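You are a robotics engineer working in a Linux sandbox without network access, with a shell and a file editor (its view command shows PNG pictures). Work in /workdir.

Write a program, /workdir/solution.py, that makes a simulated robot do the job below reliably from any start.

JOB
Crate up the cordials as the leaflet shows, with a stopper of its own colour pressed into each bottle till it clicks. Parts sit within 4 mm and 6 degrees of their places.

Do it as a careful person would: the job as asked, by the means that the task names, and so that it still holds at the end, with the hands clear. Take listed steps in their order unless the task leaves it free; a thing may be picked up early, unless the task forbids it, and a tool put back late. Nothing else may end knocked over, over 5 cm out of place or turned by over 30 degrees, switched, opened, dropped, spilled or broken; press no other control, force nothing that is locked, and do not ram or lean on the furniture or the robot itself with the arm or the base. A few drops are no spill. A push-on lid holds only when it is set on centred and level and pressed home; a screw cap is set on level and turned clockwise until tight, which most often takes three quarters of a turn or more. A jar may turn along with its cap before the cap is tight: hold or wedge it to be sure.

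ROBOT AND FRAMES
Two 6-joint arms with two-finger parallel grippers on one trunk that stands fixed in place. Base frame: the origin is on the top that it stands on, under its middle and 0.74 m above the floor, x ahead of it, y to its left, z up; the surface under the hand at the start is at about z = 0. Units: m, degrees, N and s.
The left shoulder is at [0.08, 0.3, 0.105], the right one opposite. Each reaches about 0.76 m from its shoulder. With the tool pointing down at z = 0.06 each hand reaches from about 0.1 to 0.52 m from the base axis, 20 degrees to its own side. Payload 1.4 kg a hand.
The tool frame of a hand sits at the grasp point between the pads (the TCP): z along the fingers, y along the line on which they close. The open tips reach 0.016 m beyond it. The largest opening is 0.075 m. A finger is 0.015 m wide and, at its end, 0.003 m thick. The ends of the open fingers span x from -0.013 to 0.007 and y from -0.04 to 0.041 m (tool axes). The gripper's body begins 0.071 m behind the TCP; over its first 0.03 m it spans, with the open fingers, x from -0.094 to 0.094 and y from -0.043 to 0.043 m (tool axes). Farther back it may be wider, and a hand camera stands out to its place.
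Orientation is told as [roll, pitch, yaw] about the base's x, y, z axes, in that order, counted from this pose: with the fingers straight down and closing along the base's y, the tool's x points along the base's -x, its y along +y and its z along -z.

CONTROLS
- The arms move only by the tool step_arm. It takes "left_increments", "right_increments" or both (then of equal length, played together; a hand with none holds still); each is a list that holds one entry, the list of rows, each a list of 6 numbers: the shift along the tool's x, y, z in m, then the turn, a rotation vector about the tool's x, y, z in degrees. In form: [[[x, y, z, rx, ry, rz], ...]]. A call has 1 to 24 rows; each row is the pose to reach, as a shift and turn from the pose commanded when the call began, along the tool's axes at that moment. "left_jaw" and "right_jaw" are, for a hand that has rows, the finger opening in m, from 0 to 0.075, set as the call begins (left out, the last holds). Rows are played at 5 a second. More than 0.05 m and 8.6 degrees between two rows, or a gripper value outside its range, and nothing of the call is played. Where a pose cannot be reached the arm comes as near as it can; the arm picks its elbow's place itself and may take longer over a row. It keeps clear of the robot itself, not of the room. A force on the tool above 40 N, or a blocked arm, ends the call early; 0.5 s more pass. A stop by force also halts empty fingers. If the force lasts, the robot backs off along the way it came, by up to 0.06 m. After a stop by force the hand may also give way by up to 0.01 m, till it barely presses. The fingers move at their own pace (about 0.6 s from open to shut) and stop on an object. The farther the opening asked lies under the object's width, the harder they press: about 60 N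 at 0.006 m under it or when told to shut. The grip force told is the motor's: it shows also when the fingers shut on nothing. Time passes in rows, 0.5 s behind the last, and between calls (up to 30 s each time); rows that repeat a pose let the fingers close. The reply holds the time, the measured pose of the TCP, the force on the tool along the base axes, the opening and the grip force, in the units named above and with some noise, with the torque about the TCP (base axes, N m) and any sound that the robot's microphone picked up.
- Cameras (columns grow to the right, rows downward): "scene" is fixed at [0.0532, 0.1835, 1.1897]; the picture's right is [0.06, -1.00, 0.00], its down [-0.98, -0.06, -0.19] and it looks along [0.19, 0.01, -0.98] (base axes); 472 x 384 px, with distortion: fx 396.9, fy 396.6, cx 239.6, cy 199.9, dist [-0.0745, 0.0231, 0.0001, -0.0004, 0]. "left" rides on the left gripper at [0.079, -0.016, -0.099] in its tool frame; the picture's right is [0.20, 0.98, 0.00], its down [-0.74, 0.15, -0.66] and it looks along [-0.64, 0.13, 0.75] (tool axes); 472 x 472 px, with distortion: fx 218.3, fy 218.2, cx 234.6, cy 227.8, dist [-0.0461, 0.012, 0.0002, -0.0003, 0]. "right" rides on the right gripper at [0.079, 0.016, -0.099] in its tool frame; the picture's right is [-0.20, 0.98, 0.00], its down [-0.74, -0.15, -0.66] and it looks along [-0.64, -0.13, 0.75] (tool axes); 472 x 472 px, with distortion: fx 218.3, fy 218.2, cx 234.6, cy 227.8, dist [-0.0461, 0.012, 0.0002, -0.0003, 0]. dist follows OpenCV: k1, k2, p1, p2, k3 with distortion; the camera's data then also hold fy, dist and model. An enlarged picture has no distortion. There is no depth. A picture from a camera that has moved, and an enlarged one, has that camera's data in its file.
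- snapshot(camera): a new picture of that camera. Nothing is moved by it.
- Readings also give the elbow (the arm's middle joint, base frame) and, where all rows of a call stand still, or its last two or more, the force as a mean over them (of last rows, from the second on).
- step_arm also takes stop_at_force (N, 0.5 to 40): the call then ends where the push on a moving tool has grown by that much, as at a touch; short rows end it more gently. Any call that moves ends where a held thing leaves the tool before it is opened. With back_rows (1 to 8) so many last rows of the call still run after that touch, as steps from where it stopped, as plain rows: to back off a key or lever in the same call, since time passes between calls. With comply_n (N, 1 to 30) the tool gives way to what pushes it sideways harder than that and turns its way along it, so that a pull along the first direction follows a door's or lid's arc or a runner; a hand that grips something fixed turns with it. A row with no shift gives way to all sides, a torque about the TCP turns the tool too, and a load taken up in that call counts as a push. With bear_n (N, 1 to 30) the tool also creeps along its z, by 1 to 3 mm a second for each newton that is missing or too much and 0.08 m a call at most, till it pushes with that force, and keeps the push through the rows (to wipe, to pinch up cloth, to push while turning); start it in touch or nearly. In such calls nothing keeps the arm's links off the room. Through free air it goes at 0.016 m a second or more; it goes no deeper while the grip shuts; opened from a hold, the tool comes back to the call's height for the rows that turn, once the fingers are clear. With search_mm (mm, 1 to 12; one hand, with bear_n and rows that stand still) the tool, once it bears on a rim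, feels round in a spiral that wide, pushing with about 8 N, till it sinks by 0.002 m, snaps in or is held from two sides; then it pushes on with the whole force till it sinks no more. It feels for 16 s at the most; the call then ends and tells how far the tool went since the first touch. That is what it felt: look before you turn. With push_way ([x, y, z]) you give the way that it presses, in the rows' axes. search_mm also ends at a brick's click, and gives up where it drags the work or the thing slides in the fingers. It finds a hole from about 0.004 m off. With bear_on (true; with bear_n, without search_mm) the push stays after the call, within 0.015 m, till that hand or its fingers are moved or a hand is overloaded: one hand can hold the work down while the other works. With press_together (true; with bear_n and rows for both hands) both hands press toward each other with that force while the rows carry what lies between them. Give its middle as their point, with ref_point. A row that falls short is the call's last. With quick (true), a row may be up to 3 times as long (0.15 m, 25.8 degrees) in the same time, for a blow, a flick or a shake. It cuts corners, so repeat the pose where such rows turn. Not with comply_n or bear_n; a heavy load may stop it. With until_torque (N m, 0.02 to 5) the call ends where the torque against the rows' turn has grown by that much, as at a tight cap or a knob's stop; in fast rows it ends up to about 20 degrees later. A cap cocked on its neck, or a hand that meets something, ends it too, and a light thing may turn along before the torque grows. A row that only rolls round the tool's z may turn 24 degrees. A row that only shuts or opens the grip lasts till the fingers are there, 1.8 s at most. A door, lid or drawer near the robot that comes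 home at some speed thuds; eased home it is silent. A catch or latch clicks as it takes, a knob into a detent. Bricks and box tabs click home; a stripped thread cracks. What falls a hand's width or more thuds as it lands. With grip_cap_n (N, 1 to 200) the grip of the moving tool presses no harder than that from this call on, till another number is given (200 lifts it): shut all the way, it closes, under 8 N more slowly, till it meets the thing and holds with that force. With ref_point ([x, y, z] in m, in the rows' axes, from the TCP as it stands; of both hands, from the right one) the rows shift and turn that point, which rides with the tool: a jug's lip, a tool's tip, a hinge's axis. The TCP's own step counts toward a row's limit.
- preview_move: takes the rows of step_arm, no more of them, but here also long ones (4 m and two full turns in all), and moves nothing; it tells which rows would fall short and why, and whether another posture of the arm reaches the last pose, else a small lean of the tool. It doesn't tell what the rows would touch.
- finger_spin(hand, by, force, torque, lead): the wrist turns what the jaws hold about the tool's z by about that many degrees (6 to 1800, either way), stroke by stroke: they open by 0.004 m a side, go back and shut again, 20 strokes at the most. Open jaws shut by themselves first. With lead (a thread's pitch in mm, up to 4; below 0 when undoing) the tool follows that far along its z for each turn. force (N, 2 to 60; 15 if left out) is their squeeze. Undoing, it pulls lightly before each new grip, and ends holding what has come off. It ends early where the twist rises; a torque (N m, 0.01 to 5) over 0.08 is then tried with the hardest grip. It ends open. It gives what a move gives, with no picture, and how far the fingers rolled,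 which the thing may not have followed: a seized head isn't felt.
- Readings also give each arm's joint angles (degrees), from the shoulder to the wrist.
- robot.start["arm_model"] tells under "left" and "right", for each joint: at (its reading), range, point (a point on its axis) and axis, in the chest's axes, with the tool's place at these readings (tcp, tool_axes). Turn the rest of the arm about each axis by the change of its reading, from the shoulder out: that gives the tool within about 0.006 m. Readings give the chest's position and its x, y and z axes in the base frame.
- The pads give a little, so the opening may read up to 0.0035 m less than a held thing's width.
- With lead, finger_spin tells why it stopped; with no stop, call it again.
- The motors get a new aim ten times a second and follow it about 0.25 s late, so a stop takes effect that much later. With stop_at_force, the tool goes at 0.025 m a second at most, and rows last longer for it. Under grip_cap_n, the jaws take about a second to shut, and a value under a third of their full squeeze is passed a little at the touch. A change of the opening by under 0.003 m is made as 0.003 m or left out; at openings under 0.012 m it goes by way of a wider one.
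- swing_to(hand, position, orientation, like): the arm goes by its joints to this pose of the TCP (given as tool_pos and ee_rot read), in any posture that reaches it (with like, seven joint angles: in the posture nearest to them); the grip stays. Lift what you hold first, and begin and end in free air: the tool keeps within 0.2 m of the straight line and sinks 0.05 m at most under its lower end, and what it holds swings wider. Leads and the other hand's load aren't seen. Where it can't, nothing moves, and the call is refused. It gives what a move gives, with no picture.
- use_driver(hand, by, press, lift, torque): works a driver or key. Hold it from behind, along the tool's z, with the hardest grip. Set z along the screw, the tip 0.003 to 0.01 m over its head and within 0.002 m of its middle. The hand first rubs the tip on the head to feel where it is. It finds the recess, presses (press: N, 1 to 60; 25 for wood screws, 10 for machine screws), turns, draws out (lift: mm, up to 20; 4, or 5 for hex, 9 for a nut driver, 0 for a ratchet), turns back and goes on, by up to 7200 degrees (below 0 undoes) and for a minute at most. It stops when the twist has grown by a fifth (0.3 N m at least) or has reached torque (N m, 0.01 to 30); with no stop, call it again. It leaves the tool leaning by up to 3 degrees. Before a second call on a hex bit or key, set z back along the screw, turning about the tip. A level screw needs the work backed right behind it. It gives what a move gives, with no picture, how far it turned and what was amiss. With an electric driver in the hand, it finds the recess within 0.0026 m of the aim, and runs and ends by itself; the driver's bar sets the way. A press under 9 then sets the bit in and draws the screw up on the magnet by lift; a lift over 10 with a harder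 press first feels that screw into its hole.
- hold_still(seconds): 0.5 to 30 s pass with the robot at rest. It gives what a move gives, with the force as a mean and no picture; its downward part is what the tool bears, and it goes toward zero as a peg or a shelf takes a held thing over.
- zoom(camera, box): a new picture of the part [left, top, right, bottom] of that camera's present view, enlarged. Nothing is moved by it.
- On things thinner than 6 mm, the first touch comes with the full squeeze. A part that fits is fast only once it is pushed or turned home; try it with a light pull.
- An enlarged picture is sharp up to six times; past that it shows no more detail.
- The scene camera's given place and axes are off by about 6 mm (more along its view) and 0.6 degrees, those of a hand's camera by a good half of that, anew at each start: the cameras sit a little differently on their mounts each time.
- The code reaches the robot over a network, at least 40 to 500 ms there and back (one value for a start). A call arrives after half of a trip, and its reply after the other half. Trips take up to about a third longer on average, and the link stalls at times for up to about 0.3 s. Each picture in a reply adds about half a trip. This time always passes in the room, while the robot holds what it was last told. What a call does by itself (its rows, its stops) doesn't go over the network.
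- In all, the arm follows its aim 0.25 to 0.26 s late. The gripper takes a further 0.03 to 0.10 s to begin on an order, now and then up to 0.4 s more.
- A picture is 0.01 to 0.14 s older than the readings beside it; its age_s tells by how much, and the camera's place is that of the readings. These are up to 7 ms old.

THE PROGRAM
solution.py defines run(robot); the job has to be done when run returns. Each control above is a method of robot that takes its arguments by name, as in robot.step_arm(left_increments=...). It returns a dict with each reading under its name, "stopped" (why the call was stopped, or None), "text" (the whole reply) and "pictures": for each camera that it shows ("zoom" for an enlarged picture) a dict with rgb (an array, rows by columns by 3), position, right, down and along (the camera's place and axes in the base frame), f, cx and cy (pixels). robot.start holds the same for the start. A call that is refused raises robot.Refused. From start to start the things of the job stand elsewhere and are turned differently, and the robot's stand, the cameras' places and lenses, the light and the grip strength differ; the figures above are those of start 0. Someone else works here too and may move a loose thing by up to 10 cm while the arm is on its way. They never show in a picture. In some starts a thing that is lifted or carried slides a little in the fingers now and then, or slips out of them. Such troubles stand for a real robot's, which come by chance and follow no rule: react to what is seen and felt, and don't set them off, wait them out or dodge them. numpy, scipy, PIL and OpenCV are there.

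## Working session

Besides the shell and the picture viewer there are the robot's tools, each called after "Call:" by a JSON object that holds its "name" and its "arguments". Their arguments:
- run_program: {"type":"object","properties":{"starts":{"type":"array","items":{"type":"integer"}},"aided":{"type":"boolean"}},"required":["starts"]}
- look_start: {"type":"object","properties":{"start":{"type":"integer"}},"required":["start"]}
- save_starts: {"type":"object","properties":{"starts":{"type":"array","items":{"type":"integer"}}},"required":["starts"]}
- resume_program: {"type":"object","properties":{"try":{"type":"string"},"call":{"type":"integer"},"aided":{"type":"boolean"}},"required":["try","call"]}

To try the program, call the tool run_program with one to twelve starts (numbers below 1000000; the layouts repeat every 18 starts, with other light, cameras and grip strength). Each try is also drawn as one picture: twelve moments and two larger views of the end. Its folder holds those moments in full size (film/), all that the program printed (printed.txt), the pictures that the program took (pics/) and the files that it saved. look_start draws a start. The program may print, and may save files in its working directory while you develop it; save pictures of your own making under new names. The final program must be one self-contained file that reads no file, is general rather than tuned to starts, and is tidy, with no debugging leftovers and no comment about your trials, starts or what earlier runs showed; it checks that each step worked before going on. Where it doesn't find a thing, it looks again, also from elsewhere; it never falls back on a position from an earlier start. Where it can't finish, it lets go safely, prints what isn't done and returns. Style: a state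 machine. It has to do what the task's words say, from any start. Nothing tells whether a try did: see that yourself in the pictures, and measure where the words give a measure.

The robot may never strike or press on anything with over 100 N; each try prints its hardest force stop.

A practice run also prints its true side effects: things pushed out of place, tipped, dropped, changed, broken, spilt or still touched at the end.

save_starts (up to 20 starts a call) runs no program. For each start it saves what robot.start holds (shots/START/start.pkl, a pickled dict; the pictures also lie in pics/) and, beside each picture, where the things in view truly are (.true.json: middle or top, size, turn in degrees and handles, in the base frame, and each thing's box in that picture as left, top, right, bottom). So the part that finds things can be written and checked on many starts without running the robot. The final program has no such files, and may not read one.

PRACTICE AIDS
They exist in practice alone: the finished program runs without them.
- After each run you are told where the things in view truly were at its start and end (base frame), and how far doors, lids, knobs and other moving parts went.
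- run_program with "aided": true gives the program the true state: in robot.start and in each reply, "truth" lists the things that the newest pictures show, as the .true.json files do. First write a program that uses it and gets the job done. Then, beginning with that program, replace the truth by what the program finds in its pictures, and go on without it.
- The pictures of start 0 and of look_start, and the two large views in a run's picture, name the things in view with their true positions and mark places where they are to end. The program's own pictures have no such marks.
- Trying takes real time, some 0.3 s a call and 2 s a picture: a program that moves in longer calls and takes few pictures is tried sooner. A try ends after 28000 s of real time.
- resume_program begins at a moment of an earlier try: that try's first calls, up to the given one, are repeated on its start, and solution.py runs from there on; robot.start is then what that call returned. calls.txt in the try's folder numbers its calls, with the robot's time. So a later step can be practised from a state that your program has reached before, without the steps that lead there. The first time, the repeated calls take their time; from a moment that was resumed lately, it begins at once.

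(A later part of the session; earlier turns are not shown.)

```bash
cd /workdir && cat src/survey.py
```

```text
from rig import *

# ---------------------------------------------------------------- finding things in a view

TABLE = np.array([[0.0, 0.8], [-0.72, 0.72]])
TABLE_POINTS = corners(np.arange(0.06, 0.77, 0.03), np.arange(-0.66, 0.67, 0.03), [0.0])


def stitched(tiles):
    """One view from enlarged parts of the same camera's picture."""
    focal = tiles[0].focal[0]
    low = np.min([-tile.centre * focal / tile.focal for tile in tiles], 0)
    high = np.max([(tile.size - 1 - tile.centre) * focal / tile.focal for tile in tiles], 0)
    width, height = (high - low).astype(int)
    rgb = np.zeros((height, width, 3), np.uint8)
    for tile in tiles:
        scale = focal / tile.focal[0]
        shift = np.c_[scale * np.eye(2), -tile.centre * scale - low]
        cv2.warpAffine(tile.rgb, shift, (width, height), rgb, cv2.INTER_LINEAR, cv2.BORDER_TRANSPARENT)
    return View({"rgb": rgb, "f": focal, "cx": -low[0], "cy": -low[1]}, tiles[0].camera)


class Cover:
    """The pixels of a view that show neither the robot nor a thing that was struck out."""

    def __init__(self, view, balls):
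        self.view, self.open = view, view.rgb.any(2).astype(np.uint8)
        Y = apply(self.back, balls[:, :3])
        for uv, y, radius in zip(view.project(Y), Y, balls[:, 3]):
            if y[2] > max(radius, 0.4 * norm(y)):
                size = view.focal[0] * (radius + 0.004) * norm(y) / y[2] ** 2
                cv2.circle(self.open, (int(uv[0]), int(uv[1])), int(size), 0, -1)

    @property
    def back(self):
        """From the base frame to the camera's, as that is believed to stand by now."""
        return inv(self.view.camera()[0])

    def strike(self, thing, grown=0.004):
        for solid in thing.shape.solids:
            Y = apply(self.back @ thing.pose, solid.corners + grown * unit(solid.corners - solid.corners.mean(0)))
            Y = Y[Y[:, 2] > 0.02]
            if len(Y) > 2:
                uv = np.clip(self.view.project(Y), -5000, 5000).astype(np.int32)
                cv2.fillConvexPoly(self.open, cv2.convexHull(uv), 0)

    def at(self, image, uv):
        u, v = np.moveaxis(np.clip(uv + 0.5, 0, self.view.size - 1).astype(int), -1, 0)
        return image[v, u]

    def sample(self, image, uv):
        """Values of an image at the pixels uv; zero where these are covered or outside."""
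        return self.at(image, uv) * self.at(self.open, uv) * self.view.shows(uv)


class Paints(Cover):
    """Finds bottles and stoppers by their colours, which are told against that of the table's wood."""

    def __init__(self, view, rig):
        super().__init__(view, rig.balls())
        log = cv2.GaussianBlur(np.log(view.rgb.astype(np.float32) + 10), (0, 0), 0.8)
        Y = apply(self.back, TABLE_POINTS)
        uv = view.project(Y[Y[:, 2] > 0.05])
        uv = uv[self.sample(self.open, uv) > 0].astype(int)
        wood = np.r_[rig.woods.get(view.camera, np.zeros((0, 3))), log[uv[:, 1], uv[:, 0]]][:6000]
        rig.woods[view.camera] = wood
        red, green, blue = np.moveaxis(log - np.float32(np.median(wood if len(wood) else log[0], 0)), -1, 0)
        yellow = (green - blue) - 1.3 * (red - green)
        reddish = np.minimum(-yellow - 0.42, red - green) + 0.35 * np.maximum(red, 0)
        dark, purple = -0.53 - red + 0.7 * (blue - green), blue - 1.7 * red - 0.6
        white = np.minimum(np.minimum(blue - red - 0.22, red + 0.7), 0.35 - np.abs(yellow))
        tests = {"apple bottle": [yellow - 0.3], "apple stopper": [yellow - 0.3],
                 "plum bottle": [reddish, dark], "plum stopper": [reddish, dark, purple + 0.1],
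                 "rhubarb bottle": [reddish, 0.12 - dark], "white": [white],
                 "rhubarb stopper": [reddish, np.maximum(0.12 - dark, 0), 0.1 - purple]}
        self.maps = {name: np.clip(np.maximum(np.min(values, 0), np.minimum(white, 0)) / 0.1, -1, 1)
                     for name, values in tests.items()}

    def judge(self, thing, poses):
        """For each pose: the area of the thing's paint that the view bears out, and the area that should show."""
        patches, M = thing.shape.patches, self.back @ poses
        Y = apply(M, patches[:, :3])
        normals = patches[:, 3:6] @ np.swapaxes(M[:, :3, :3], 1, 2)
        areas = np.maximum(-(normals * unit(Y)).sum(-1), 0) * (Y[..., 2] > 0.03) + 1e-12
        uv, colour, whole = self.view.project(Y), self.maps[thing.name], areas.sum(1)
        values = np.where(patches[:, 6] > 0, self.sample(self.maps["white"], uv), self.sample(colour, uv))
        middle = np.einsum("np,npi->ni", areas, uv) / whole[:, None]
        scatter = np.einsum("np,npi,npj->nij", areas / whole[:, None], uv - middle[:, None], uv - middle[:, None])
        ring = circle(3.2, 0, np.arange(12) * np.pi / 6)[:, :2]
        halo = middle[:, None] + ring @ np.swapaxes(np.linalg.cholesky(scatter + 0.1 * np.eye(2)), 1, 2)
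        spill = np.maximum(2 * self.sample(colour, halo), self.sample(self.maps["white"], halo) / 2).clip(0).mean(1)
        return (areas * values).sum(1) - spill * whole, whole

    def agreement(self, thing, things, balls):
        """The share of a thing's paint that is in sight, and how far that part matches, from -1 to 1."""
        patches, eye = thing.shape.patches, inv(self.back)[:3, 3]
        X = apply(thing.pose, patches[:, :3])
        normals = patches[:, 3:6] @ thing.pose[:3, :3].T
        areas = np.maximum((normals * unit(eye - X)).sum(1), 0)
        uv = self.view.project(apply(self.back, X))
        others = [other for other in things if other is not thing]
        seen = areas * ~hidden(eye, X, others, balls) * self.view.clear(apply(self.back, X))
        values = np.where(patches[:, 6] > 0, *(self.at(self.maps[paint], uv) for paint in ("white", thing.name)))
        lit = seen * (0.4 + np.maximum(normals[:, 2], 0))
        return seen.sum() / areas.sum(), lit @ values / (lit.sum() + 1e-12)

    def search(self, thing, rest, rng):
        """The best pose for a thing that rests in this way, with the two areas for it."""
        v, u = np.nonzero((self.maps[thing.name] > 0.5) & (self.open > 0))
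        count, lying = 900, rest[2, 2] ** 2 < 0.99
        if len(u) < 12:
            return None
        pick, eye = rng.integers(len(u), size=count), inv(self.back)[:3, 3]
        rays, yaws = self.view.rays(np.c_[u[pick], v[pick]]), rng.uniform(-np.pi, np.pi, count) * lying
        points = apply(rest, rng.choice(thing.shape.patches[thing.shape.patches[:, 6] == 0, :3], count))
        points = (turn(2, yaws)[:, :3, :3] @ points[..., None])[..., 0]
        places = eye + rays * ((points[:, 2] - eye[2]) / np.minimum(rays[:, 2], -1e-3))[:, None] - points
        tries = np.c_[places[:, :2], yaws]
        for size in thing.shape.radius * np.array([0.3, 0.15, 0.08, 0.04, 0]):
            tries = tries[((tries[:, :2] > TABLE[:, 0]) & (tries[:, :2] < TABLE[:, 1])).all(1)]
            if not len(tries):
                return None
            shown, whole = self.judge(thing, flat_pose(*tries.T) @ rest)
            order = np.argsort(-shown)[:25]
            best, areas = tries[order], (shown[order[0]], whole[order[0]])
            noise = rng.normal(size=(200, 3)) * size * [1, 1, 2 * lying / thing.shape.radius]
            tries = np.r_[best, best[(len(best) * rng.random(200) ** 2).astype(int)] + noise]
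        return (flat_pose(*best[0]) @ rest, *areas)


class Marks:
    """Finds a wooden thing or the leaflet by its level edges, on a map of the table for each height."""
    CELL, BINS, BORDER = 0.003, 24, 0.276

    def __init__(self, paints):
        self.paints, self.view, self.levels, self.channels = paints, paints.view, {}, {}
        self.axes = [np.arange(low - self.BORDER + 1.75 * self.CELL, high + self.BORDER + 0.01, 4 * self.CELL)
                     for low, high in TABLE]

    def pixels(self, z):
        """Where each place of a map of half cells lies in the view, and whether it can be seen."""
        Y = apply(self.paints.back, np.stack(np.broadcast_arrays(self.axes[0][:, None], self.axes[1], z), -1))
        uv = np.where(Y[..., 2:] > 0.05, self.view.project(Y), -1e4).astype(np.float32)
        uv = cv2.resize(uv, None, fx=8, fy=8)
        return uv, cv2.erode(cv2.remap(self.paints.open, uv, None, cv2.INTER_NEAREST), np.ones((5, 5)))

    def level(self, z, change):
        if (z, change) not in self.levels:
            uv, seen = self.pixels(z)
            image = cv2.remap(self.view.log @ np.float32(change), uv, None, cv2.INTER_LINEAR)
            image = cv2.GaussianBlur(image, (0, 0), 0.7) - cv2.GaussianBlur(image, (0, 0), 3)
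            self.levels[z, change] = (*np.gradient(image), seen)
        return self.levels[z, change]

    def spots(self, z):
        """How well each place shows paper or, at the table's height, bare wood."""
        if z not in self.channels:
            uv, seen = self.pixels(z)
            white = cv2.blur(cv2.remap(self.paints.maps["white"], uv, None, cv2.INTER_NEAREST), (13, 13))
            merit = np.clip(white + 0.7 if z else 0.3 - white, 0, 1)
            self.channels[z] = np.where(seen, merit, np.float32(0.3))[::2, ::2].copy()
        return self.channels[z]

    def channel(self, z, change, way):
        """How well each place shows an edge that faces this way."""
        if not any(change):
            return np.maximum(*(self.channel(z, tuple(LIGHTER), (way + k) % self.BINS) for k in (0, self.BINS // 2)))
        if (z, change, way) not in self.channels:
            (gx, gy, seen), angle = self.level(z, change), 2 * np.pi * way / self.BINS
            c, s = np.float32([np.cos(angle), np.sin(angle)])
            slope = np.maximum(gx * c + gy * s - 1.5 * np.abs(gy * c - gx * s), 0)
            merit = np.where(seen, cv2.dilate(slope / (slope + 0.03), np.ones((3, 3))), np.float32(0.2))
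            self.channels[z, change, way] = merit[::2, ::2].copy()
        return self.channels[z, change, way]

    def search(self, marks, most_yaw, count=4):
        """The best few poses for a set of edge samples."""
        found, pad = [], round(self.BORDER / self.CELL)
        rows, columns = ((TABLE[:, 1] - TABLE[:, 0]) / self.CELL).astype(int) - 1
        step = 0.006 / norm(marks[:, :2]).max()
        for yaw in np.arange(-most_yaw, most_yaw, step):
            T, total = turn(2, yaw), np.zeros((rows, columns), np.float32)
            cells = np.round(apply(T, marks[:, :3])[:, :2] / self.CELL).astype(int) + pad
            across = apply(T, np.where(marks[:, 9:].any(1)[:, None], marks[:, 6:9], np.cross(UP, marks[:, 3:6])))
            ways = np.round(np.arctan2(across[:, 1], across[:, 0]) * self.BINS / 2 / np.pi).astype(int) % self.BINS
            for (i, j), way, mark in zip(cells, ways, marks):
                z = round(mark[2], 3)
                merit = self.channel(z, tuple(mark[9:]), way) if mark[3:6].any() else self.spots(z)
                total += merit[i:i + rows, j:j + columns]
            cell = np.unravel_index(total.argmax(), total.shape)
            found.append((total[cell] / len(marks), flat_pose(*(TABLE[:, 0] + self.CELL * np.array(cell)), yaw)))
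        best = []
        for merit, T in sorted(found, key=lambda entry: -entry[0]):
            if merit > 0.6 and all(np.abs(T - other).max() > 0.2 or norm((T - other)[:3, 3]) > 0.02 for other in best):
                best.append(T)
        return best[:count]


class Survey:
    """The things of the job, and the search for those whose places are not known."""

    def __init__(self, rig):
        self.rig, belief = rig, rig.belief
        self.furniture = [Thing(belief, shape.__name__.lower(), shape()) for shape in (Leaflet, Crate, Rack, Block)]
        self.leaflet, self.crate, self.rack, self.block = self.furniture
        self.dividers = [Thing(belief, "long divider", Divider(0.171, (-Crate.row, Crate.row), True))]
        self.dividers += [Thing(belief, "short divider", Divider(0.112, (0,), False)) for _ in range(2)]
        for divider, y in zip(self.dividers, (Rack.pitch, 0, -Rack.pitch)):
            divider.put(pose((0, y, Rack.floor)), spread([0.002, 0.0005, 0.0002], np.radians([1, 0.1, 0.3])), self.rack)
        self.bottles = [Thing(belief, "bottle", Bottle(flavour), flavour) for flavour in HUES for _ in range(2)]
        self.stoppers = [Thing(belief, "stopper", Stopper(flavour), flavour) for flavour in HUES for _ in range(2)]
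        rig.things = self.furniture + self.dividers + self.bottles + self.stoppers
        self.chances = np.exp(-norm(TABLE_POINTS - [0.35, 0, 0]) ** 4 / 0.6 ** 4)
        self.unproven, self.refuted, self.losses = set(), [], []
        self.least_trust, self.rack_lead = 0.65, 0.0

    def loose(self):
        """The things that the job still needs and that stand on the table by themselves."""
        racked = any(divider.bearer is self.rack for divider in self.dividers)
        things = [self.crate] + [self.rack] * racked + self.bottles + self.stoppers
        return [thing for thing in things if thing.bearer is None]

    def missing(self):
        return [thing for thing in self.loose() if not thing.found]

    def sought(self):
        """What is missing, and the furniture that is only to be kept clear of and has not been seen."""
        return self.missing() + [thing for thing in (self.leaflet, self.block) if not thing.found]

    def lower_the_bar(self):
        """From now on weaker guesses count, and those that were refuted count again."""
        self.refuted, self.least_trust = [], 0.5

    def lose(self, thing):
        """Gives up the belief in a thing's pose. It is likeliest to be found near where it was."""
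        self.chances += np.exp(-norm(TABLE_POINTS - thing.middle * [1, 1, 0]) ** 2 / 0.15 ** 2) + 0.05
        self.refuted += [(thing.name, thing.middle)] * (thing in self.unproven)
        self.losses.append((thing.name, thing.middle))
        self.unproven.discard(thing)
        thing.put(thing.pose, 0)
        thing.found = False

    def often_lost(self, thing):
        """Whether a thing was more than once lost from where it is, only to be found there again."""
        return sum(name == thing.name and norm(place - thing.middle) < 0.025 for name, place in self.losses) > 1

    def family(self, thing):
        """A thing and all that rides on it."""
        return [other for other in self.rig.things if other.found and other.rides_on(thing)]

    def whole_scene(self):
        """The scene camera's view of the table, put together from enlarged parts."""
        lens = self.rig.lenses["scene"]
        middles = [lens.size * (u, v) for u in (0.2, 0.5, 0.8) for v in (0.2, 0.5, 0.8)]
        uv = lens.pixels(TABLE_POINTS)
        return stitched([self.rig.picture("scene", middle, 0.2 * lens.size[0]) for middle in middles
                         if (np.abs(uv - middle) < 0.17 * lens.size).all(1).any()])

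    @staticmethod
    def suppose(thing, T, scale):
        """Takes a thing to be at a pose, with so much of the usual doubt."""
        thing.put(T, spread([0, 0, 0.0001], np.radians([0.05, 0.05, 0])), thing.bearer)
        thing.loosen(scale)

    @staticmethod
    def tie_to_camera(thing, view):
        """A thing that is known from one view alone is off along with its camera, the more so the flatter the ray."""
        (C, jacobian), about = view.camera(), pose(thing.middle)
        ray, follow = thing.middle - C[:3, 3], np.diag([1, 1, 1, 0, 0, 1.0])
        follow[:3, :3] -= np.outer(ray, UP) / ray[2]
        thing.place.tie(adjoint(inv(thing.pose) @ about) @ follow @ adjoint(inv(about)) @ jacobian)
        along = inv(thing.pose) @ about @ turn(2, np.arctan2(ray[1], ray[0]))
        thing.place.loosen(spread([0.002 * norm(ray[:2]) / ray[2], 0, 0], 0), along)

    def trial(self, thing, T, scale, views):
        """Fits a guess to some views and takes it back. Returns the trust in each sample, and the fitted pose."""
        saved, found = self.rig.belief.save(), thing.found
        self.suppose(thing, T, scale)
        if not found:
            self.tie_to_camera(thing, views[0])
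        parts = [part for part in self.family(thing) if part is not self.rack or not found]
        trust = [outline.trust for view in views for outline in self.rig.fit(view, parts).values()]
        T, thing.found = thing.pose, found
        self.rig.belief.restore(saved)
        return np.concatenate(trust + [[0]]), T

    @staticmethod
    def likenesses(thing):
        """Other poses in which a thing on the table would look much the same from afar."""
        shape, T = thing.shape, thing.pose
        if thing.kind == "rack":
            return [T @ turn(2, np.pi)]
        if thing.bearer or thing.kind != "stopper" and T[2, 2] > 0.9:
            return []
        if thing.kind == "bottle":
            return [pose(apply(T, UP * 0.0695)) @ turn(2, np.pi) @ pose(-apply(T, UP * 0.0695)) @ T]
        head, yaws = UP * 0.022, np.arctan2(T[1, 2], T[0, 2]) + np.arange(12) * np.pi / 6
        poses = [turn(2, yaw) @ rest for rest in shape.rests for yaw in (yaws if abs(rest[2, 2]) < 0.9 else [0])]
        return [pose((apply(T, head) - apply(M, head)) * [1, 1, 0]) @ M for M in poses]

    def nearby(self, thing, paints):
        """For each way of resting, the pose that fits the paint of a view best, if it is near the thing's own."""
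        found = filter(None, [paints.search(thing, rest, self.rig.rng) for rest in thing.shape.rests])
        return [T for T, _, _ in found if norm(apply(T, UP * thing.shape.height / 2) - thing.middle) < 0.028]

    @staticmethod
    def slides(thing):
        """Poses of a held thing after it has slid down between the pads."""
        across = thing.bearer.pose[:3, 1]
        aside = np.cross(across, UP)
        return [pose(np.cross(across, aside) * down + aside * side) @ thing.pose
                for down in (0.009, 0.018, 0.027) for side in (-0.01, 0, 0.01)]

    @staticmethod
    def depths(thing):
        """Poses of a held thing that look much the same to the camera of the hand that holds it."""
        ray = unit(thing.middle - thing.bearer.camera()[0][:3, 3])
        return [pose(ray * depth) @ thing.pose for depth in np.linspace(-0.0125, 0.0125, 10)]

    def accept(self, thing, T, view):
        """Takes a guess from a view, till other views bear it out or gainsay it. A large thing corrects the camera."""
        self.suppose(thing, T, thing.shape.guess_doubt)
        self.tie_to_camera(thing, view)
        if thing in self.furniture:
            self.rig.fit(view, self.family(thing))
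        self.unproven.add(thing)

    def weigh_rack(self, view):
        """Adds a view's say on which way round the rack stands, and turns it round when the other way has the lead."""
        rack = self.rack
        (trust, _), (other, T) = (self.trial(rack, T, 0.3, [view]) for T in [rack.pose] + self.likenesses(rack))
        self.rack_lead += (trust - 0.45).sum() - (other - 0.45).sum()
        if self.rack_lead < 0:
            self.rack_lead *= -1
            self.accept(rack, T, view)

    def prove(self, things, view):
        """Takes note that a view from a hand bears these things out."""
        if self.rack in self.unproven.intersection(things):
            self.weigh_rack(view)
        self.unproven -= {thing for thing in things if thing is not self.rack or self.rack_lead > 40}

    def vacant(self, thing, T):
        """Whether nothing known stands where the thing's middle would be, and it was not lost from just there."""
        middle = apply(T, UP * thing.shape.height / 2)[None]
        if any(name == thing.name and norm(place - middle[0]) < 0.012 for name, place in self.refuted):
            return False
        return all(other.shape.distance(apply(inv(other.pose), middle))[0] > 0 and norm(other.middle - middle[0]) > 0.02
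                   for other in self.rig.known() if other is not thing)

    def find_furniture(self, thing, paints):
        edges = thing.shape.marks(0.02)
        for divider in self.dividers:
            if divider.bearer is thing:
                M = divider.place.value
                edges += [np.c_[apply(M, e[:, :3]), e[:, 3:6] @ M[:3, :3].T, e[:, 6:9] @ M[:3, :3].T, e[:, 9:]]
                          for e in divider.shape.marks(0.015)[::2]]
        edges = np.concatenate(edges)
        edges[:, 2] = np.round(edges[:, 2] / 0.002) * 0.002
        guesses = [T for T in Marks(paints).search(edges, thing.shape.most_yaw) if self.vacant(thing, T)]
        trials = [(self.trial(thing, T, thing.shape.guess_doubt, [paints.view])[0], T) for T in guesses]
        trials = [(trust.sum(), T) for trust, T in trials if trust.sum() > 25 and trust.mean() > self.least_trust]
        if trials:
            self.accept(thing, max(trials, key=lambda trial: trial[0])[1], paints.view)
            if thing is self.rack:
                self.rack_lead = 0.0
                self.weigh_rack(paints.view)

    def guesses(self, thing, paints):
        """Poses in which the thing may rest, each with how much its paint and its edges speak for it."""
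        for T, shown, whole in filter(None, [paints.search(thing, rest, self.rig.rng) for rest in thing.shape.rests]):
            if shown > 0.25 * whole and self.vacant(thing, T):
                fallen, (trust, T) = T[2, 2] < 0.9, self.trial(thing, T, thing.shape.guess_doubt, [paints.view])
                likeness = np.clip(shown / whole + 3 * trust.mean() - 1.3 - 0.3 * fallen, 0, 0.5)
                yield shown * (1 - 0.15 * fallen) * likeness, T

    def find_painted(self, things, paints):
        """Finds missing bottles or stoppers, the most telling first."""
        best = {}
        while True:
            wanted = {thing.flavour: thing for thing in things if not thing.found}
            for flavour in sorted(wanted.keys() - best.keys()):
                guesses = self.guesses(wanted[flavour], paints)
                best[flavour] = max(guesses, key=lambda guess: guess[0], default=(0, None))
            flavour = max(wanted, key=lambda name: best[name][0], default=None)
            if flavour is None or not best[flavour][0]:
                return
            thing, T = wanted[flavour], best.pop(flavour)[1]
            if self.vacant(thing, T):
                self.accept(thing, T, paints.view)
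                paints.strike(thing)

    def search(self, paints):
        """Looks for all that is missing in a view."""
        for thing in self.furniture:
            if thing in self.sought():
                self.find_furniture(thing, paints)
        for thing in self.rig.known():
            if thing.flavour or thing is self.leaflet:
                paints.strike(thing)
        for things in (self.bottles, self.stoppers):
            self.find_painted(things, paints)
        Y = apply(paints.back, TABLE_POINTS)
        seen = (Y[:, 2] > 0.05) & (paints.sample(paints.open, paints.view.project(Y)) > 0)
        self.chances[seen] *= 0.4
```

```bash
cd /workdir && cat src/rig.py; cat tmp/t94.py
```

```text
from space import *

# ---------------------------------------------------------------- driving the arms


class Trouble(Exception):
    """A step did not work as meant."""


class Drive(Arm):
    """Moves an arm. A joint trails its aim by its friction, so the aim runs that far ahead of where it should be."""
    FRICTION = np.radians([0.14, 0.18, 0.26, 0.15, 0.24, 0.22])
    FRICTION_PER_TORQUE = np.radians([0, 0.05, 0.05, 0.24, 0.24, 0.24])
    STIFFNESS = np.array([80, 80, 80, 10, 10, 10.0])

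    def __init__(self, rig, hand):
        super().__init__(rig.belief, hand, rig.robot.start)
        self.rig, self.aim, self.way, self.bias = rig, self.reading.copy(), np.zeros(6), np.zeros(6)
        self.held_width = 0.0

    def read(self, reply):
        T = pose(reply[self.hand + "_tool_pos"], from_rpy(reply[self.hand + "_ee_rot"]))
        q = inverse(self.nominal_foot, T)
        if np.isnan(q).any():
            q = np.radians((np.delete(reply[self.hand + "_joint angles"], 2) - READING_ZERO) * READING_SIGN[self.hand])
        self.take_reading(q)
        self.jaw = reply[self.hand + "_grip_width"]

    @property
    def lost_load(self):
        return self.load is not None and self.jaw < 0.45 * self.held_width

    def sag(self, q):
        """How far the aim must lie off a reading to bear the load and to push."""
        return -self.load_torques(link_frames(self.nominal_foot, q + self.zero.value)) / self.STIFFNESS

    def aim_for(self, q):
        friction = self.FRICTION + self.FRICTION_PER_TORQUE * np.abs(self.torques(q))
        return np.clip(q + self.sag(q) + self.bias + self.way * friction, LOWEST, HIGHEST)

    def send(self, aims, jaw=None):
        """Plays one row for each aim."""
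        while len(aims):
            poses = inv(forward(self.nominal_foot, self.aim)) @ forward(self.nominal_foot, np.array(aims[:24]))
            rows = [untwist(T) for T in poses]
            count = next((k for k, row in enumerate(rows) if norm(row[3:]) > 2.4), len(rows))
            rows = [[float(v) for v in np.r_[row[:3], row[3:] / DEG]] for row in rows[:count]]
            grip = {} if jaw is None else {self.hand + "_jaw": float(jaw)}
            for aim in aims[:count]:
                rest = aims[count - 1] - aim
                self.trail = np.where(np.abs(rest) > 1.5 * DEG, np.sign(rest), self.trail)
            reply = self.rig.call("step_arm", **{self.hand + "_increments": [rows]}, **grip)
            self.aim, aims, jaw = aims[count - 1], aims[count:], None
            if self.only_sags(str(reply["stopped"]), count):
                reply = self.swing(self.aim)
            if reply["stopped"] or "out of reach" in reply["text"]:
                for arm in self.rig.arms.values():
                    if arm is self or f"{arm.hand} hand" in str(reply["stopped"]):
                        arm.regain()
                raise Trouble(f"the {self.hand} arm was stopped")
            if self.lost_load:
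                raise Trouble(f"the {self.load.name} has slipped out")

    def only_sags(self, stop, last_row):
        """Whether a stop is for the sag under a bottle's weight, which can pass for a block at the end of a call."""
        laden = self.load is not None and self.load.kind == "bottle" and not self.lost_load
        return laden and f"row {last_row} ({self.hand} hand): the arm was blocked" in stop

    def swing(self, aim):
        """Makes the aim known again after a stop, which has left it about where the arm is."""
        self.aim = self.reading
        T, like = forward(self.nominal_foot, aim), aim / DEG * READING_SIGN[self.hand] + READING_ZERO
        reply = self.rig.call("swing_to", hand=self.hand, position=[float(v) for v in T[:3, 3]],
                              orientation=to_rpy(T[:3, :3]), like=[float(v) for v in np.insert(like, 2, 0)])
        self.aim = aim
        return reply

    def regain(self):
        """After a stop, sends the arm to where it is."""
        self.way, self.bias, self.push = np.zeros(6), np.zeros(6), 0.0
        self.swing(np.clip(self.reading + self.sag(self.reading) * (not self.lost_load), LOWEST, HIGHEST))

    def follow(self, path, stride=0.035, jaw=None, learn=0.5, push=None):
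        """Goes along a path of true postures, gently at both ends, while the downward push changes to a new value."""
        push = self.push if push is None else push
        lengths = np.r_[0, np.cumsum(np.maximum(travel(np.diff(path, axis=0)), 1e-9))]
        count = int(np.ceil(max(lengths[-1] / stride + 0.5, abs(push - self.push) / 3)))
        shares = np.convolve(np.ones(count), [0.25, 0.5, 0.25]) if count > 1 else np.array([0.7, 0.3])
        marks = np.unique(np.r_[np.cumsum(shares) / shares.sum() * lengths[-1], lengths[1:-1]])
        postures = np.array([np.interp(marks, lengths, joint) for joint in np.transpose(path)]).T
        aims, last = [], self.reading
        for joints, self.push in zip(postures, np.interp(marks, lengths[[0, -1]], [self.push, push])):
            q = self.unbent(joints)
            moves = np.abs(q - last) > 0.04 * DEG
            self.way, last = np.where(moves, np.sign(q - last), self.way), np.where(moves, q, last)
            aims.append(self.aim_for(q))
        aims, self.push = self.within_row_limits(aims), push
        self.send(aims + aims[-1:], jaw)
        self.bias = self.bias + learn * np.clip(q - self.reading, -0.7 * DEG, 0.7 * DEG)

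    def pulse(self, T, peak):
        """Pushes down ever harder at a pose and eases off again, all in one call."""
        joints, ramp, aims = self.posture_for(T), np.linspace(self.push, peak, 12), []
        if np.isnan(joints).any():
            joints = self.joints
        for self.push in np.r_[ramp[1:], peak, ramp[::-1]]:
            aims.append(self.aim_for(self.unbent(joints)))
        self.send(self.within_row_limits(aims))

    def within_row_limits(self, aims):
        rows, last = [], self.aim
        for aim in aims:
            step = untwist(inv(forward(self.nominal_foot, last)) @ forward(self.nominal_foot, aim))
            rows += list(np.linspace(last, aim, int(max(norm(step[:3]) / 0.045, norm(step[3:]) / (7.5 * DEG))) + 2)[1:])
            last = aim
        return rows

    def posture_for(self, T):
        return inverse(self.foot.value, T @ inv(self.wobble.value))

    def glide(self, T, stride=0.012, **options):
        """Takes the tool along a straight line to a pose."""
        start = self.pose
        step = untwist(inv(start) @ T)
        shares = np.linspace(0, 1, int(norm(step[:3]) / 0.02) + 2)
        path = self.posture_for(start @ np.array([twist(step * share) for share in shares]))
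        if np.isnan(path).any():
            raise Trouble(f"the {self.hand} arm is too short")
        self.follow(path, stride, **options)

    def miss(self, T, points):
        """How far points that ride on the tool are from where they would be with the tool at T."""
        return apply(self.pose, points) - apply(T, points)

    def distance_to(self, T):
        return norm((self.pose - T)[:3, 3])

    def settle(self, T, points=np.zeros((1, 3)), tolerance=0.0008):
        """Corrects the aim till these points on the tool are about where they should be. Height counts for less."""
        for leeway in (1, 1, 1, 1.3, 1.7, 2.2, 3):
            if norm(self.miss(T, points) * [1, 1, 0.4]).max() < tolerance * leeway:
                break
            self.glide(T)

    def grip(self, jaw):
        self.send([self.aim] * 5, jaw)

    def let_go(self, jaw):
        """Opens the fingers, once what they hold bears its own weight."""
        if self.load and not self.lost_load:
            self.glide(self.pose, learn=0, push=9.81 * self.load.shape.mass)
        self.load, self.push = None, 0.0
        self.grip(jaw)

    def on_tool(self, jaw=0.0):
        """Balls of the hand, as open as it is or is to be, and of what it holds."""
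        balls = hand_balls(self.hand, max(jaw, self.jaw))
        return np.r_[balls, moved_balls(self.load.place.value, self.load.shape.balls)] if self.load else balls


class Rig:
    """The robot: both arms, the cameras, and the things that they have found."""
    ROOM_BEHIND = {"leaflet": 0.135, "block": 0.5}  # the least distance from a thing's middle to the wall

    def __init__(self, robot):
        self.robot, self.belief, self.rng = robot, Belief(), np.random.default_rng(0)
        self.arms = {hand: Drive(self, hand) for hand in HANDS}
        self.lenses = {name: View(robot.start["pictures"][name], None) for name in CAMERAS}
        self.scene = Estimate(self.belief, camera_pose(robot.start["pictures"]["scene"]),
                              np.array([0.006, 0.006, 0.01, 0.011, 0.011, 0.011]))
        for name, lens in self.lenses.items():
            lens.rgb, lens.camera = None, self.arms[name].camera if name in HANDS else self.scene.mounted
        self.things, self.heard, self.woods = [], "", {}

    def call(self, name, **arguments):
        """Calls a control of the robot, and takes in its readings and what it has heard."""
        try:
            reply = getattr(self.robot, name)(**arguments)
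        except self.robot.Refused as refusal:
            raise Trouble(f"{name} was refused: {refusal}") from refusal
        if "left_tool_pos" in reply:
            for arm in self.arms.values():
                arm.read(reply)
        self.heard += str(reply.get("heard") or "")
        return reply

    def stand_balls(self):
        return np.concatenate([POLE_BALLS] + [moved_balls(arm.foot.value, FOOT_BALLS) for arm in self.arms.values()])

    def balls(self):
        """The whole robot as it may hide things, with room for the corners of the links."""
        arms = np.array([arm.balls() for arm in self.arms.values()])
        arms[:, FIXED_COUNT + 1:LINK_COUNT, 3] += 0.015
        return np.r_[arms.reshape(-1, 4), self.stand_balls()]

    def fixed_balls(self, arm):
        """The parts of the robot that are in an arm's way wherever the other arm is."""
        return np.r_[self.stand_balls(), self.other(arm).balls()[:len(LINK_BALLS[0])]]

    def other(self, arm):
        return self.arms[OTHER[arm.hand]]

    def known(self):
        return [thing for thing in self.things if thing.known]

    def walls(self):
        """Upright planes (normal, distance) that fence off the wall behind the table, wherever that may be.

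        The block lies along the table, and the leaflet stands about square to it.
        """
        things = [thing for thing in self.known() if thing.bearer is None]
        yaws = {thing.kind: yaw_of(thing.pose) for thing in things}
        if "block" in yaws:
            yaws = np.array([yaws["block"] % np.pi - np.pi / 2])
        else:
            yaws = yaws["leaflet"] + np.radians([-8, 8]) if "leaflet" in yaws else np.radians(range(-45, 46, 15))
        normals = circle(1, 0, yaws)
        distances = [normals @ thing.middle + self.ROOM_BEHIND.get(thing.kind, 0.1) for thing in things]
        return np.c_[normals, np.max(distances + [np.full(len(yaws), 0.6)], 0)]

    def picture(self, name, middle=None, half=None):
        """A view from a camera: whole, or enlarged about a pixel."""
        lens = self.lenses[name]
        if middle is None:
            picture = self.call("snapshot", camera=name)["pictures"][name]
        else:
            half = np.clip(half, lens.size[0] / 12, lens.size[0] / 2) * lens.size / lens.size[0]
            middle = np.clip(middle, half, lens.size - half)
            frame = [int(round(v)) for v in np.r_[middle - half, middle + half]]
            picture = self.call("zoom", camera=name, box=frame)["pictures"]["zoom"]
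        if name in HANDS:
            arm = self.arms[name]
            q = inverse(arm.nominal_foot, camera_pose(picture) @ inv(arm.nominal_mount))
            arm.take_reading(np.where(np.isnan(q), arm.reading, q))
        return View(picture, lens.camera)

    def picture_of(self, name, points):
        """A view from a camera, enlarged to just hold these points."""
        lens = self.lenses[name]
        uv = np.clip(lens.pixels(points), 0, lens.size)
        least = lens.size[0] / 2 * lens.focal[0] / norm(points.mean(0) - lens.camera()[0][:3, 3]) / 4000
        half = max(((uv.max(0) - uv.min(0)) * lens.size[0] / lens.size).max() / 2 + 4, least)
        if half > lens.size[0] * 0.42:
            return self.picture(name)
        return self.picture(name, (uv.max(0) + uv.min(0)) / 2, half)

    def fit(self, view, wanted=None, search=True):
        """Fits the belief to a view. Returns the outline of each thing that it shows."""
        wanted = wanted or [thing for thing in self.known() if thing.kind not in ("leaflet", "rack")]
        outlines = fit_view(self.belief, view, wanted, self.known(), self.balls, self.rng, search)
        return {outline.thing: outline for outline in outlines}
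import sys; sys.path.insert(0,'/workdir/tmp')
from ck import *
np.set_printoptions(precision=1,suppress=True,linewidth=190)
run='037_start207'; call=int(sys.argv[1])
j,views=replay_to(run,run,60,call)
R=Replay(run); r=R.log[call][2]; tr=r['truth']['things'] if isinstance(r['truth'],dict) else r['truth']
t=j.leg.thing; x=[x for x in tr if x['name']=='long divider'][0]; c=[x for x in tr if 'crate' in x['name']][0]
off=j.crate.middle-c['centre']
def show(name,trust,T): print('%-22s merit %5.1f mean %.2f n %d'%(name,merit_of(trust),trust.mean(),len(trust)),'err',(apply(T,UP*.043)-x['centre']-off)*1e3,'tilt %.1f/%d'%(tilt_of(T)/DEG,x['tilt']))
for s in (0.15,1,1.5,2,3):
    show('same %.1f'%s,*j.survey.trial(t,t.pose,s,views)); show('  reversed',*j.survey.trial(t,t.pose,s,views[::-1]))
P=t.bearer.pose
for a in (-12,-8,-4,4,8,12):
    show('pivot %d'%a,*j.survey.trial(t,P@turn(1,a*DEG)@inv(P)@t.pose,0.6,views))
```

```bash
cd /workdir && cat src/vision.py; cat src/belief.py
```

```text
from belief import *

# ---------------------------------------------------------------- fitting the belief to a picture


class View:
    """A picture, with the function that gives its camera's pose."""

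    def __init__(self, picture, camera):
        self.rgb, self.camera = picture["rgb"], camera
        self.focal = np.array([picture["f"], picture.get("fy", picture["f"])])
        self.centre = np.array([picture["cx"], picture["cy"]])
        self.bulge = picture["dist"][:2] if picture.get("dist") is not None else (0, 0)
        self.size = np.array(self.rgb.shape[1::-1])

    @cached_property
    def log(self):
        return np.log(self.rgb.astype(np.float32) + 20)

    @cached_property
    def black(self):
        """Where the picture shows the robot's own black parts, or is too dark to show anything."""
        red, green, blue = np.moveaxis(cv2.blur(self.rgb, (3, 3)), -1, 0)
        grey, dark = (green < 75) & (green > 0.75 * red) & (blue > 0.9 * red), (red < 12) & (blue < 12)
        return cv2.erode(np.uint8(grey | dark), np.ones((5, 5)))

    def clear(self, Y, border=0):
        """Which points in the camera's frame are in the picture, and not in its black parts."""
        uv = self.project(Y)
        u, v = np.clip(uv + 0.5, 0, self.size - 1).astype(int).T
        return (Y[:, 2] > 0.025) & self.shows(uv, border) & (self.rgb is None or self.black[v, u] == 0)

    def project(self, Y):
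        """Pixels of points in the camera's frame."""
        xy = Y[..., :2] / np.maximum(Y[..., 2:], 1e-3)
        r2 = np.minimum((xy ** 2).sum(-1, keepdims=True), 3)
        return xy * (1 + self.bulge[0] * r2 + self.bulge[1] * r2 * r2) * self.focal + self.centre

    def pixels(self, X):
        return self.project(apply(inv(self.camera()[0]), X))

    def rays(self, uv):
        """Directions in the base frame through these pixels."""
        xy = bent = (uv - self.centre) / self.focal
        for _ in range(4):
            r2 = (xy ** 2).sum(-1, keepdims=True)
            xy = bent / (1 + self.bulge[0] * r2 + self.bulge[1] * r2 * r2)
        return np.c_[xy, np.ones(len(xy))] @ self.camera()[0][:3, :3].T

    def shows(self, uv, border=0):
        return ((uv >= border) & (uv <= self.size - 1 - border)).all(-1)


def behind_balls(eye, X, balls):
    """Which points are hidden from the eye by any of the balls (x, y, z, radius)."""
    centres, radii = balls[:, :3] - eye, balls[:, 3]
    apart = norm(centres) > radii + 0.005
    centres, radii = centres[apart], radii[apart]
    depth = norm(X - eye)
    along = np.clip(unit(X - eye) @ centres.T, 0, depth[:, None])
    gaps = (centres ** 2).sum(1) - 2 * along * (unit(X - eye) @ centres.T) + along ** 2
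    return (gaps < radii ** 2).any(1)


def hidden(eye, X, things, balls, owner=None):
    covered = behind_balls(eye, X, balls)
    rays = unit(X - eye)
    for thing in things:
        to_middle = thing.middle - eye
        near = ~covered & (to_middle @ to_middle - (rays @ to_middle) ** 2 < (thing.shape.radius + 0.005) ** 2)
        if near.any():
            back = inv(thing.pose)
            margin = -0.0007 if thing is owner else 0.001
            covered[near] = thing.shape.hides(apply(back, eye), apply(back, X[near]), margin)
    return covered


class Outline:
    """The samples of one thing's edges that a view should show."""
    SPACING = 8

    def __init__(self, view, thing, things, balls):
        self.view, self.thing = view, thing
        C, T = view.camera()[0], thing.pose
        self.scale = view.focal[0] / max(norm(thing.middle - C[:3, 3]), 0.05)
        edges = thing.shape.edges(apply(inv(T), C[:3, 3]), self.SPACING / self.scale)
        self.samples = np.concatenate(edges + [np.zeros((0, 12))])
        self.edge = np.repeat(np.arange(len(edges)), [len(e) for e in edges])
        X = apply(T, self.samples[:, :3])
        seen = view.clear(apply(inv(C), X), 5)
        if seen.any():
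            seen[seen] = ~hidden(C[:3, 3], X[seen], things, balls, thing)
        self.samples, self.edge = self.samples[seen], self.edge[seen]

    def linearise(self, C, camera_jacobian):
        """Finds pixels and normals, and how they shift with the thing's own small motion against the camera."""
        T, jacobian = self.thing.frame()
        self.from_errors = adjoint(inv(T)) @ (jacobian - camera_jacobian)
        M, X = inv(C) @ T, self.samples[:, :3]
        Y = apply(M, X)
        self.uv = self.view.project(Y)
        G = (self.view.project(Y[:, None] + 1e-5 * M[:3, :3].T) - self.uv[:, None]) / 1e-5
        tangent = unit(np.einsum("nji,nj->ni", G, self.samples[:, 3:6]))
        self.normal = np.c_[-tangent[:, 1], tangent[:, 0]]
        g = np.einsum("nji,ni->nj", G, self.normal)
        flip = np.where((g * self.samples[:, 6:9]).sum(1) < 0, -1, 1)[:, None]
        self.normal, g = self.normal * flip, g * flip
        self.slopes, self.ray = np.c_[g, np.cross(X, g)], np.r_[X.mean(0) - inv(M)[:3, 3], 0, 0, 0]

    def strengths(self, reach):
        """How well the picture shows each sample's edge at every half pixel along its normal."""
        offsets, beside = np.arange(-reach - 5, reach + 5.1, 0.5), np.array([-2.5, -0.8, 0.8, 2.5])
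        tangent = self.normal[:, ::-1] * [1, -1]
        uv = self.uv[:, None, None] + offsets[:, None, None] * self.normal[:, None, None]
        uv = (uv + beside[:, None] * tangent[:, None, None]).astype(np.float32).reshape(len(self.uv), -1, 2)
        colour = cv2.remap(self.view.log, uv, None, cv2.INTER_LINEAR, borderMode=cv2.BORDER_REPLICATE)
        colour = colour.reshape(len(uv), len(offsets), len(beside), 3).mean(2)
        fine = 2 * ndimage.gaussian_filter1d(colour, 1.6, axis=1, order=1)
        sharp = fine - 2 * ndimage.gaussian_filter1d(colour.mean(2, keepdims=True), 6, axis=1, order=1)
        change = self.samples[:, None, 9:]
        signed = np.minimum((fine * change).sum(-1), (sharp * change).sum(-1))
        unsigned = 0.7 * norm(sharp) * ((fine * sharp).sum(-1) > 0)
        return np.where(change.any(-1), np.maximum(signed, 0), unsigned)[:, 10:-10]

    def match(self, window):
        """Finds the edge near each sample: its offset in pixels and how far it can be trusted."""
        strength, window = self.strengths(5), window * (1 + 0.00025 * min(self.scale, 5000))
        offsets = np.arange(-4.5, 4.6, 0.5)
        before, at, after = strength[:, :-2], strength[:, 1:-1], strength[:, 2:]
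        merit = np.sqrt(at) * np.exp(-0.5 * (offsets / window) ** 2) * ((at > before) & (at >= after))
        pick = np.arange(len(at)), merit.argmax(1)
        a, b, c = before[pick], at[pick] * (merit[pick] > 0), after[pick]
        self.offset = offsets[pick[1]] + np.clip(0.25 * (a - c) / np.minimum(a - 2 * b + c, -1e-9), -0.25, 0.25)
        self.trust = b * b / (b * b + 0.02 ** 2) / (1 + (self.offset / window) ** 2) ** 2

    def information(self):
        """Normal equations of the matches.

        The samples of one edge share a bias, so they count for less; so does what the size tells of the distance.
        """
        shared = 0.25 ** 2 + (0.00012 * self.scale) ** 2
        weight = self.trust / (0.35 ** 2 + shared * np.bincount(self.edge, self.trust)[self.edge])
        H, g = self.slopes.T @ (self.slopes * weight[:, None]), self.slopes.T @ (weight * self.offset)
        doubt = self.ray * self.thing.shape.size_doubt
        discount = np.eye(6) - np.outer(H @ doubt, doubt) / (1 + doubt @ H @ doubt)
        return discount @ H, discount @ g

    @property
    def support(self):
        return self.trust.mean() if len(self.edge) else 0.0


def stacked(outlines, view):
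    C, jacobian = view.camera()
    for outline in outlines:
        outline.linearise(C, jacobian)
    return np.concatenate([outline.from_errors for outline in outlines])


def coarse_change(belief, view, outlines, rng):
    """Searches the likely errors for those that bring the most samples on to edges."""
    A = stacked(outlines, view)
    variances, axes = np.linalg.eigh(A @ belief.covariance @ A.T)
    sigmas = np.sqrt(np.maximum(variances, 1e-14))
    shifts = np.concatenate([o.slopes @ (axes * sigmas)[6 * k:6 * k + 6] for k, o in enumerate(outlines)])
    effects, ways = np.linalg.eigh(shifts.T @ shifts / len(shifts))
    ways = ways[:, effects > 0.4 ** 2][:, -9:]
    if not ways.size:
        return np.zeros(Belief.SIZE)
    shifts = shifts @ ways
    extent, count = np.sqrt((shifts ** 2).sum(1).mean()), ways.shape[1]
    reach = int(np.clip(3.5 * extent, 6, 70))
    strength = np.concatenate([o.strengths(reach) for o in outlines])
    strength = strength / (strength + 0.05)
    rows = np.arange(len(shifts)) * strength.shape[1]
    tries = np.r_[np.zeros((1, count)), rng.normal(size=(min(2500, int(300 * extent) + 200), count)) * 1.2]
    for blur in [b for b in (8, 5.6, 4, 2.8, 2, 1.4, 1, 0.7) if b < max(extent * 0.6, 1.1)]:
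        soft = ndimage.gaussian_filter1d(strength, 2 * blur, axis=1, mode="constant").ravel()
        places = np.clip(((tries @ shifts.T + reach) * 2 + 0.5).astype(int), 0, strength.shape[1] - 1)
        best = tries[np.argsort(0.001 * (tries ** 2).sum(1) - soft[places + rows].mean(1))[:40]]
        scatter = np.linalg.cholesky(np.linalg.inv(2 * np.eye(count) + 4 * shifts.T @ shifts / len(rows) / blur ** 2))
        tries = np.r_[best, best[(40 * rng.random(500) ** 2).astype(int)] + rng.normal(size=(500, count)) @ scatter.T]
    return belief.covariance @ A.T @ (axes / sigmas) @ ways @ best[0]


def fit_view(belief, view, wanted, things, balls, rng, search=True):
    """Corrects the belief so that the wanted things match the view. Returns their outlines, with their support."""
    def outlines_now():
        covering = balls()
        return [o for o in (Outline(view, t, things, covering) for t in wanted) if len(o.edge) >= 6]

    before, change = belief.values(), np.zeros(Belief.SIZE)
    outlines = outlines_now()
    if outlines and search:
        change = coarse_change(belief, view, outlines, rng)
        belief.shift(before, change)
        outlines = outlines_now()
    used, gain = outlines, None
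    for window in (2, 1.5, 1.2, 1) if outlines else ():
        stacked(outlines, view)
        for outline in outlines:
            outline.match(window)
        used = [o for o in outlines if o.support > (0.25 if window < 1.3 else 0.1)]
        if not used:
            break
        A = np.concatenate([o.from_errors for o in used])
        H, g = np.zeros((len(A), len(A))), np.zeros(len(A))
        for k, outline in enumerate(used):
            H[6 * k:6 * k + 6, 6 * k:6 * k + 6], g[6 * k:6 * k + 6] = outline.information()
        PA = belief.covariance @ A.T
        gain = np.linalg.solve((np.eye(len(A)) + H @ A @ PA).T, PA.T).T
        change = gain @ (g + H @ A @ change)
        belief.shift(before, change)
    if used:
        covariance = belief.covariance - gain @ H @ PA.T
        belief.covariance = (covariance + covariance.T) / 2
    else:
        belief.shift(before, np.zeros(Belief.SIZE))
    return outlines
from shapes import *

# ---------------------------------------------------------------- what is believed
# One Kalman filter holds the errors of the arms and cameras and the poses of all things.


class Belief:
    """The joint covariance of all estimates."""
    SIZE = 210

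    def __init__(self):
        self.covariance, self.estimates = np.zeros((self.SIZE, self.SIZE)), []

    def values(self):
        return [e.value for e in self.estimates]

    def shift(self, values, change):
        """Sets every estimate to its entry in values plus its part of the change."""
        for e, value in zip(self.estimates, values):
            e.value = value + change[e.rows] if value.ndim == 1 else value @ twist(change[e.rows])

    def observe(self, A, residual, sigma):
        """Takes in that these combinations of the errors amount to the residual, give or take sigma."""
        AP = A @ self.covariance
        gain = np.linalg.solve(AP @ A.T + sigma ** 2 * np.eye(len(A)), AP).T
        self.covariance = self.covariance - gain @ AP
        self.shift(self.values(), gain @ residual)

    def save(self):
        return self.values(), self.covariance.copy()

    def restore(self, saved):
        self.covariance = saved[1].copy()
        self.shift(saved[0], np.zeros(self.SIZE))


class Estimate:
    """Six numbers of the filter: a vector, or a pose whose error is counted in its own frame."""

    def __init__(self, belief, value, sigmas):
        self.belief, self.rows = belief, slice(6 * len(belief.estimates), 6 * len(belief.estimates) + 6)
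        belief.estimates.append(self)
        self.reset(value, sigmas)

    def fade(self, kept):
        self.belief.covariance[self.rows] *= kept
        self.belief.covariance[:, self.rows] *= kept

    def loosen(self, sigmas, frame=np.eye(4)):
        A = adjoint(frame) * sigmas
        self.belief.covariance[self.rows, self.rows] += A @ A.T

    def tie(self, jacobian):
        """Adds to this error a part that follows from the filter's other errors."""
        A = np.eye(Belief.SIZE)
        A[self.rows] += jacobian
        self.belief.covariance = A @ self.belief.covariance @ A.T

    def reset(self, value, sigmas, frame=np.eye(4)):
        self.value = np.array(value, float)
        self.fade(0)
        self.loosen(sigmas, frame)

    def mounted(self, T=np.eye(4), jacobian=None):
        """This pose on top of another, and how it moves (in the base frame) with the filter's errors."""
        T = T @ self.value
        jacobian = np.zeros((6, Belief.SIZE)) if jacobian is None else jacobian.copy()
        jacobian[:, self.rows] += adjoint(T)
        return T, jacobian


class Thing:
    """A thing of the job. Its pose is counted from what bears it: the table (None), another thing or an arm."""

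    def __init__(self, belief, kind, shape, flavour=None):
        self.kind, self.shape, self.flavour = kind, shape, flavour
        self.name = f"{flavour} {kind}" if flavour else kind
        self.place, self.bearer = Estimate(belief, np.eye(4), 0), None
        self.found, self.seated, self.failed_ways = False, False, []

    @property
    def known(self):
        return self.found and (self.bearer is None or self.bearer.known)

    @property
    def held(self):
        return isinstance(self.bearer, Arm)

    @property
    def root(self):
        return self.bearer.root if isinstance(self.bearer, Thing) else self

    def rides_on(self, other):
        return self is other or isinstance(self.bearer, Thing) and self.bearer.rides_on(other)

    def frame(self):
        return self.place.mounted(*self.bearer.frame()) if self.bearer else self.place.mounted()

    @property
    def pose(self):
        return self.bearer.pose @ self.place.value if self.bearer else self.place.value

    @property
    def middle(self):
        return apply(self.pose, UP * self.shape.height / 2)

    def gap(self, balls):
        return (self.shape.distance(apply(inv(self.pose), balls[:, :3])) - balls[:, 3]).min()

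    def put(self, T, sigmas, bearer=None, about=None):
        """Takes a new pose; the sigmas are counted in the frame `about`, else level, where the thing rests."""
        about = pose(apply(T, UP * self.shape.height / 2 * (T[2, 2] < 0.9))) if about is None else about
        self.place.reset(inv(bearer.pose) @ T if bearer else T, sigmas, inv(T) @ about)
        self.bearer, self.found = bearer, True

    def seat(self, height):
        """From now on the thing is taken to stand upright at this height on what bears it."""
        x, y, _ = apply(self.place.value, UP * self.shape.height / 2)
        self.put(self.bearer.pose @ flat_pose(x, y, yaw_of(self.place.value), height), 0, self.bearer)
        self.seated = True
        self.loosen(0.7)

    def loosen(self, scale):
        """Allows for a shift that was not seen: a slide in the fingers, play in its place, a push over the table."""
        frame = self.pose
        if self.held:
            frame, sigmas = self.bearer.pose, spread([0.004, 0.0003, 0.004], np.radians([0.7, 6, 0.7]))
        elif self.seated:
            sigmas = spread([0.0015, 0.0015, 0], np.radians([0, 0, 1]))
        elif self.bearer:
            sigmas = spread([0.0015, 0.0015, 0.003], np.radians([2, 2, 1]))
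        elif frame[2, 2] > 0.9:
            sigmas = spread([0.008, 0.008, 0], np.radians([0, 0, 4]))
        else:
            frame, sigmas = pose(self.middle), spread([0.008, 0.008, 0.0005], np.radians([3, 3, 15]))
        self.place.loosen(sigmas * scale, inv(self.pose) @ frame)


class Arm:
    """Where an arm truly is, given what its motors read.

    The errors are the place of its foot, the zeros of its joints, their flex under load and their play, a small
    wobble that changes with the posture, and the mount of its camera. Straight ahead of the foot they about cancel
    for the place of the fingertips.
    """
    FLEX = np.radians([0, 0.03, 0.19, 0.25, 0.9, 0])
    PLAY = np.radians([0.13, 0.02, 0.01, 0.02, 0.05, 0.08])
    WOBBLE = spread(0.0004, 0.08 * DEG)
    TRUE_PLACES = ((0.25, 0, 0.05), (0.4, 0, 0.05), (0.3, 0, 0.25))
    known = True

    def __init__(self, belief, hand, start):
        self.hand, self.nominal_foot = hand, flat_pose(0.06, 0.3 * SIDE[hand])
        tool = pose(start[hand + "_tool_pos"], from_rpy(start[hand + "_ee_rot"]))
        self.nominal_mount = inv(tool) @ camera_pose(start["pictures"][hand])
        self.foot = Estimate(belief, self.nominal_foot, np.array([0.025, 0.004, 0.003, 0.005, 0.018, 0.002]))
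        self.zero = Estimate(belief, np.zeros(6), np.radians([1.5, 1, 1.2, 3.5, 2.5, 2.5]))
        self.flex = Estimate(belief, self.FLEX, self.FLEX * 0.5)
        self.play = Estimate(belief, self.PLAY, self.PLAY * 0.4)
        self.wobble = Estimate(belief, np.eye(4), self.WOBBLE)
        self.mount = Estimate(belief, self.nominal_mount, spread(0.0035, 0.35 * DEG))
        self.jaw, self.load, self.push, self.trail = start[hand + "_grip_width"], None, 0.0, np.zeros(6)
        for place in self.TRUE_PLACES:
            read = self.nominal_foot @ tool_pose(place, 0, 0)
            self.reading = inverse(self.nominal_foot, read)
            T, jacobian = self.frame()
            belief.observe(adjoint(pose(-T[:3, 3]))[:3] @ jacobian, (read - T)[:3, 3], 0.003)
        self.reading = inverse(self.nominal_foot, tool)

    def take_reading(self, q):
        change = q - self.reading
        self.trail = np.clip(self.trail + change / self.PLAY, -1, 1)
        kept = np.exp(-np.abs(change).max() / 0.3)
        self.wobble.value = twist(untwist(self.wobble.value) * kept)
        self.wobble.fade(kept)
        self.wobble.loosen(self.WOBBLE * np.sqrt(1 - kept ** 2))
        self.reading = q

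    def load_torques(self, frames):
        """Torques from the weight of what is held, and from pushing it straight down on to something."""
        if self.load is None:
            return np.zeros(6)
        middle = apply(frames[6] @ self.load.place.value, UP * self.load.shape.height * self.load.shape.balance)
        pads = apply(frames[6], (PAD_MIDDLE, 0, 0.009 * (self.load.kind == "stopper")))
        weight = joint_torques(frames, middle, -9.81 * self.load.shape.mass * UP)
        return weight + joint_torques(frames, pads, self.push * UP)

    def torques(self, q):
        frames = link_frames(self.nominal_foot, q + self.zero.value)
        return weight_torques(frames) + self.load_torques(frames)

    def bent(self, q):
        """The true joint angles at a reading."""
        return q + self.zero.value + self.flex.value * self.torques(q) - self.play.value * self.trail

    def unbent(self, joints):
        """The reading at which the true joint angles are these."""
        q = joints - self.zero.value
        return q + joints - self.bent(q)

    @property
    def joints(self):
        return self.bent(self.reading)

    @property
    def pose(self):
        return forward(self.foot.value, self.joints) @ self.wobble.value

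    def frame(self):
        foot, jacobian = self.foot.mounted()
        frames = link_frames(foot, self.joints)
        twists = joint_twists(frames)
        jacobian[:, self.zero.rows] = twists
        jacobian[:, self.flex.rows] = twists * self.torques(self.reading)
        jacobian[:, self.play.rows] = -twists * self.trail
        return self.wobble.mounted(frames[6], jacobian)

    def balls(self):
        frames = link_frames(self.foot.value, self.joints)
        frames[6] = frames[6] @ self.wobble.value
        return arm_balls(frames, hand_balls(self.hand, self.jaw))

    def camera(self):
        return self.mount.mounted(*self.frame())


def camera_pose(picture):
    return pose(picture["position"], orthonormal(np.array([picture[k] for k in ("right", "down", "along")]).T))
```

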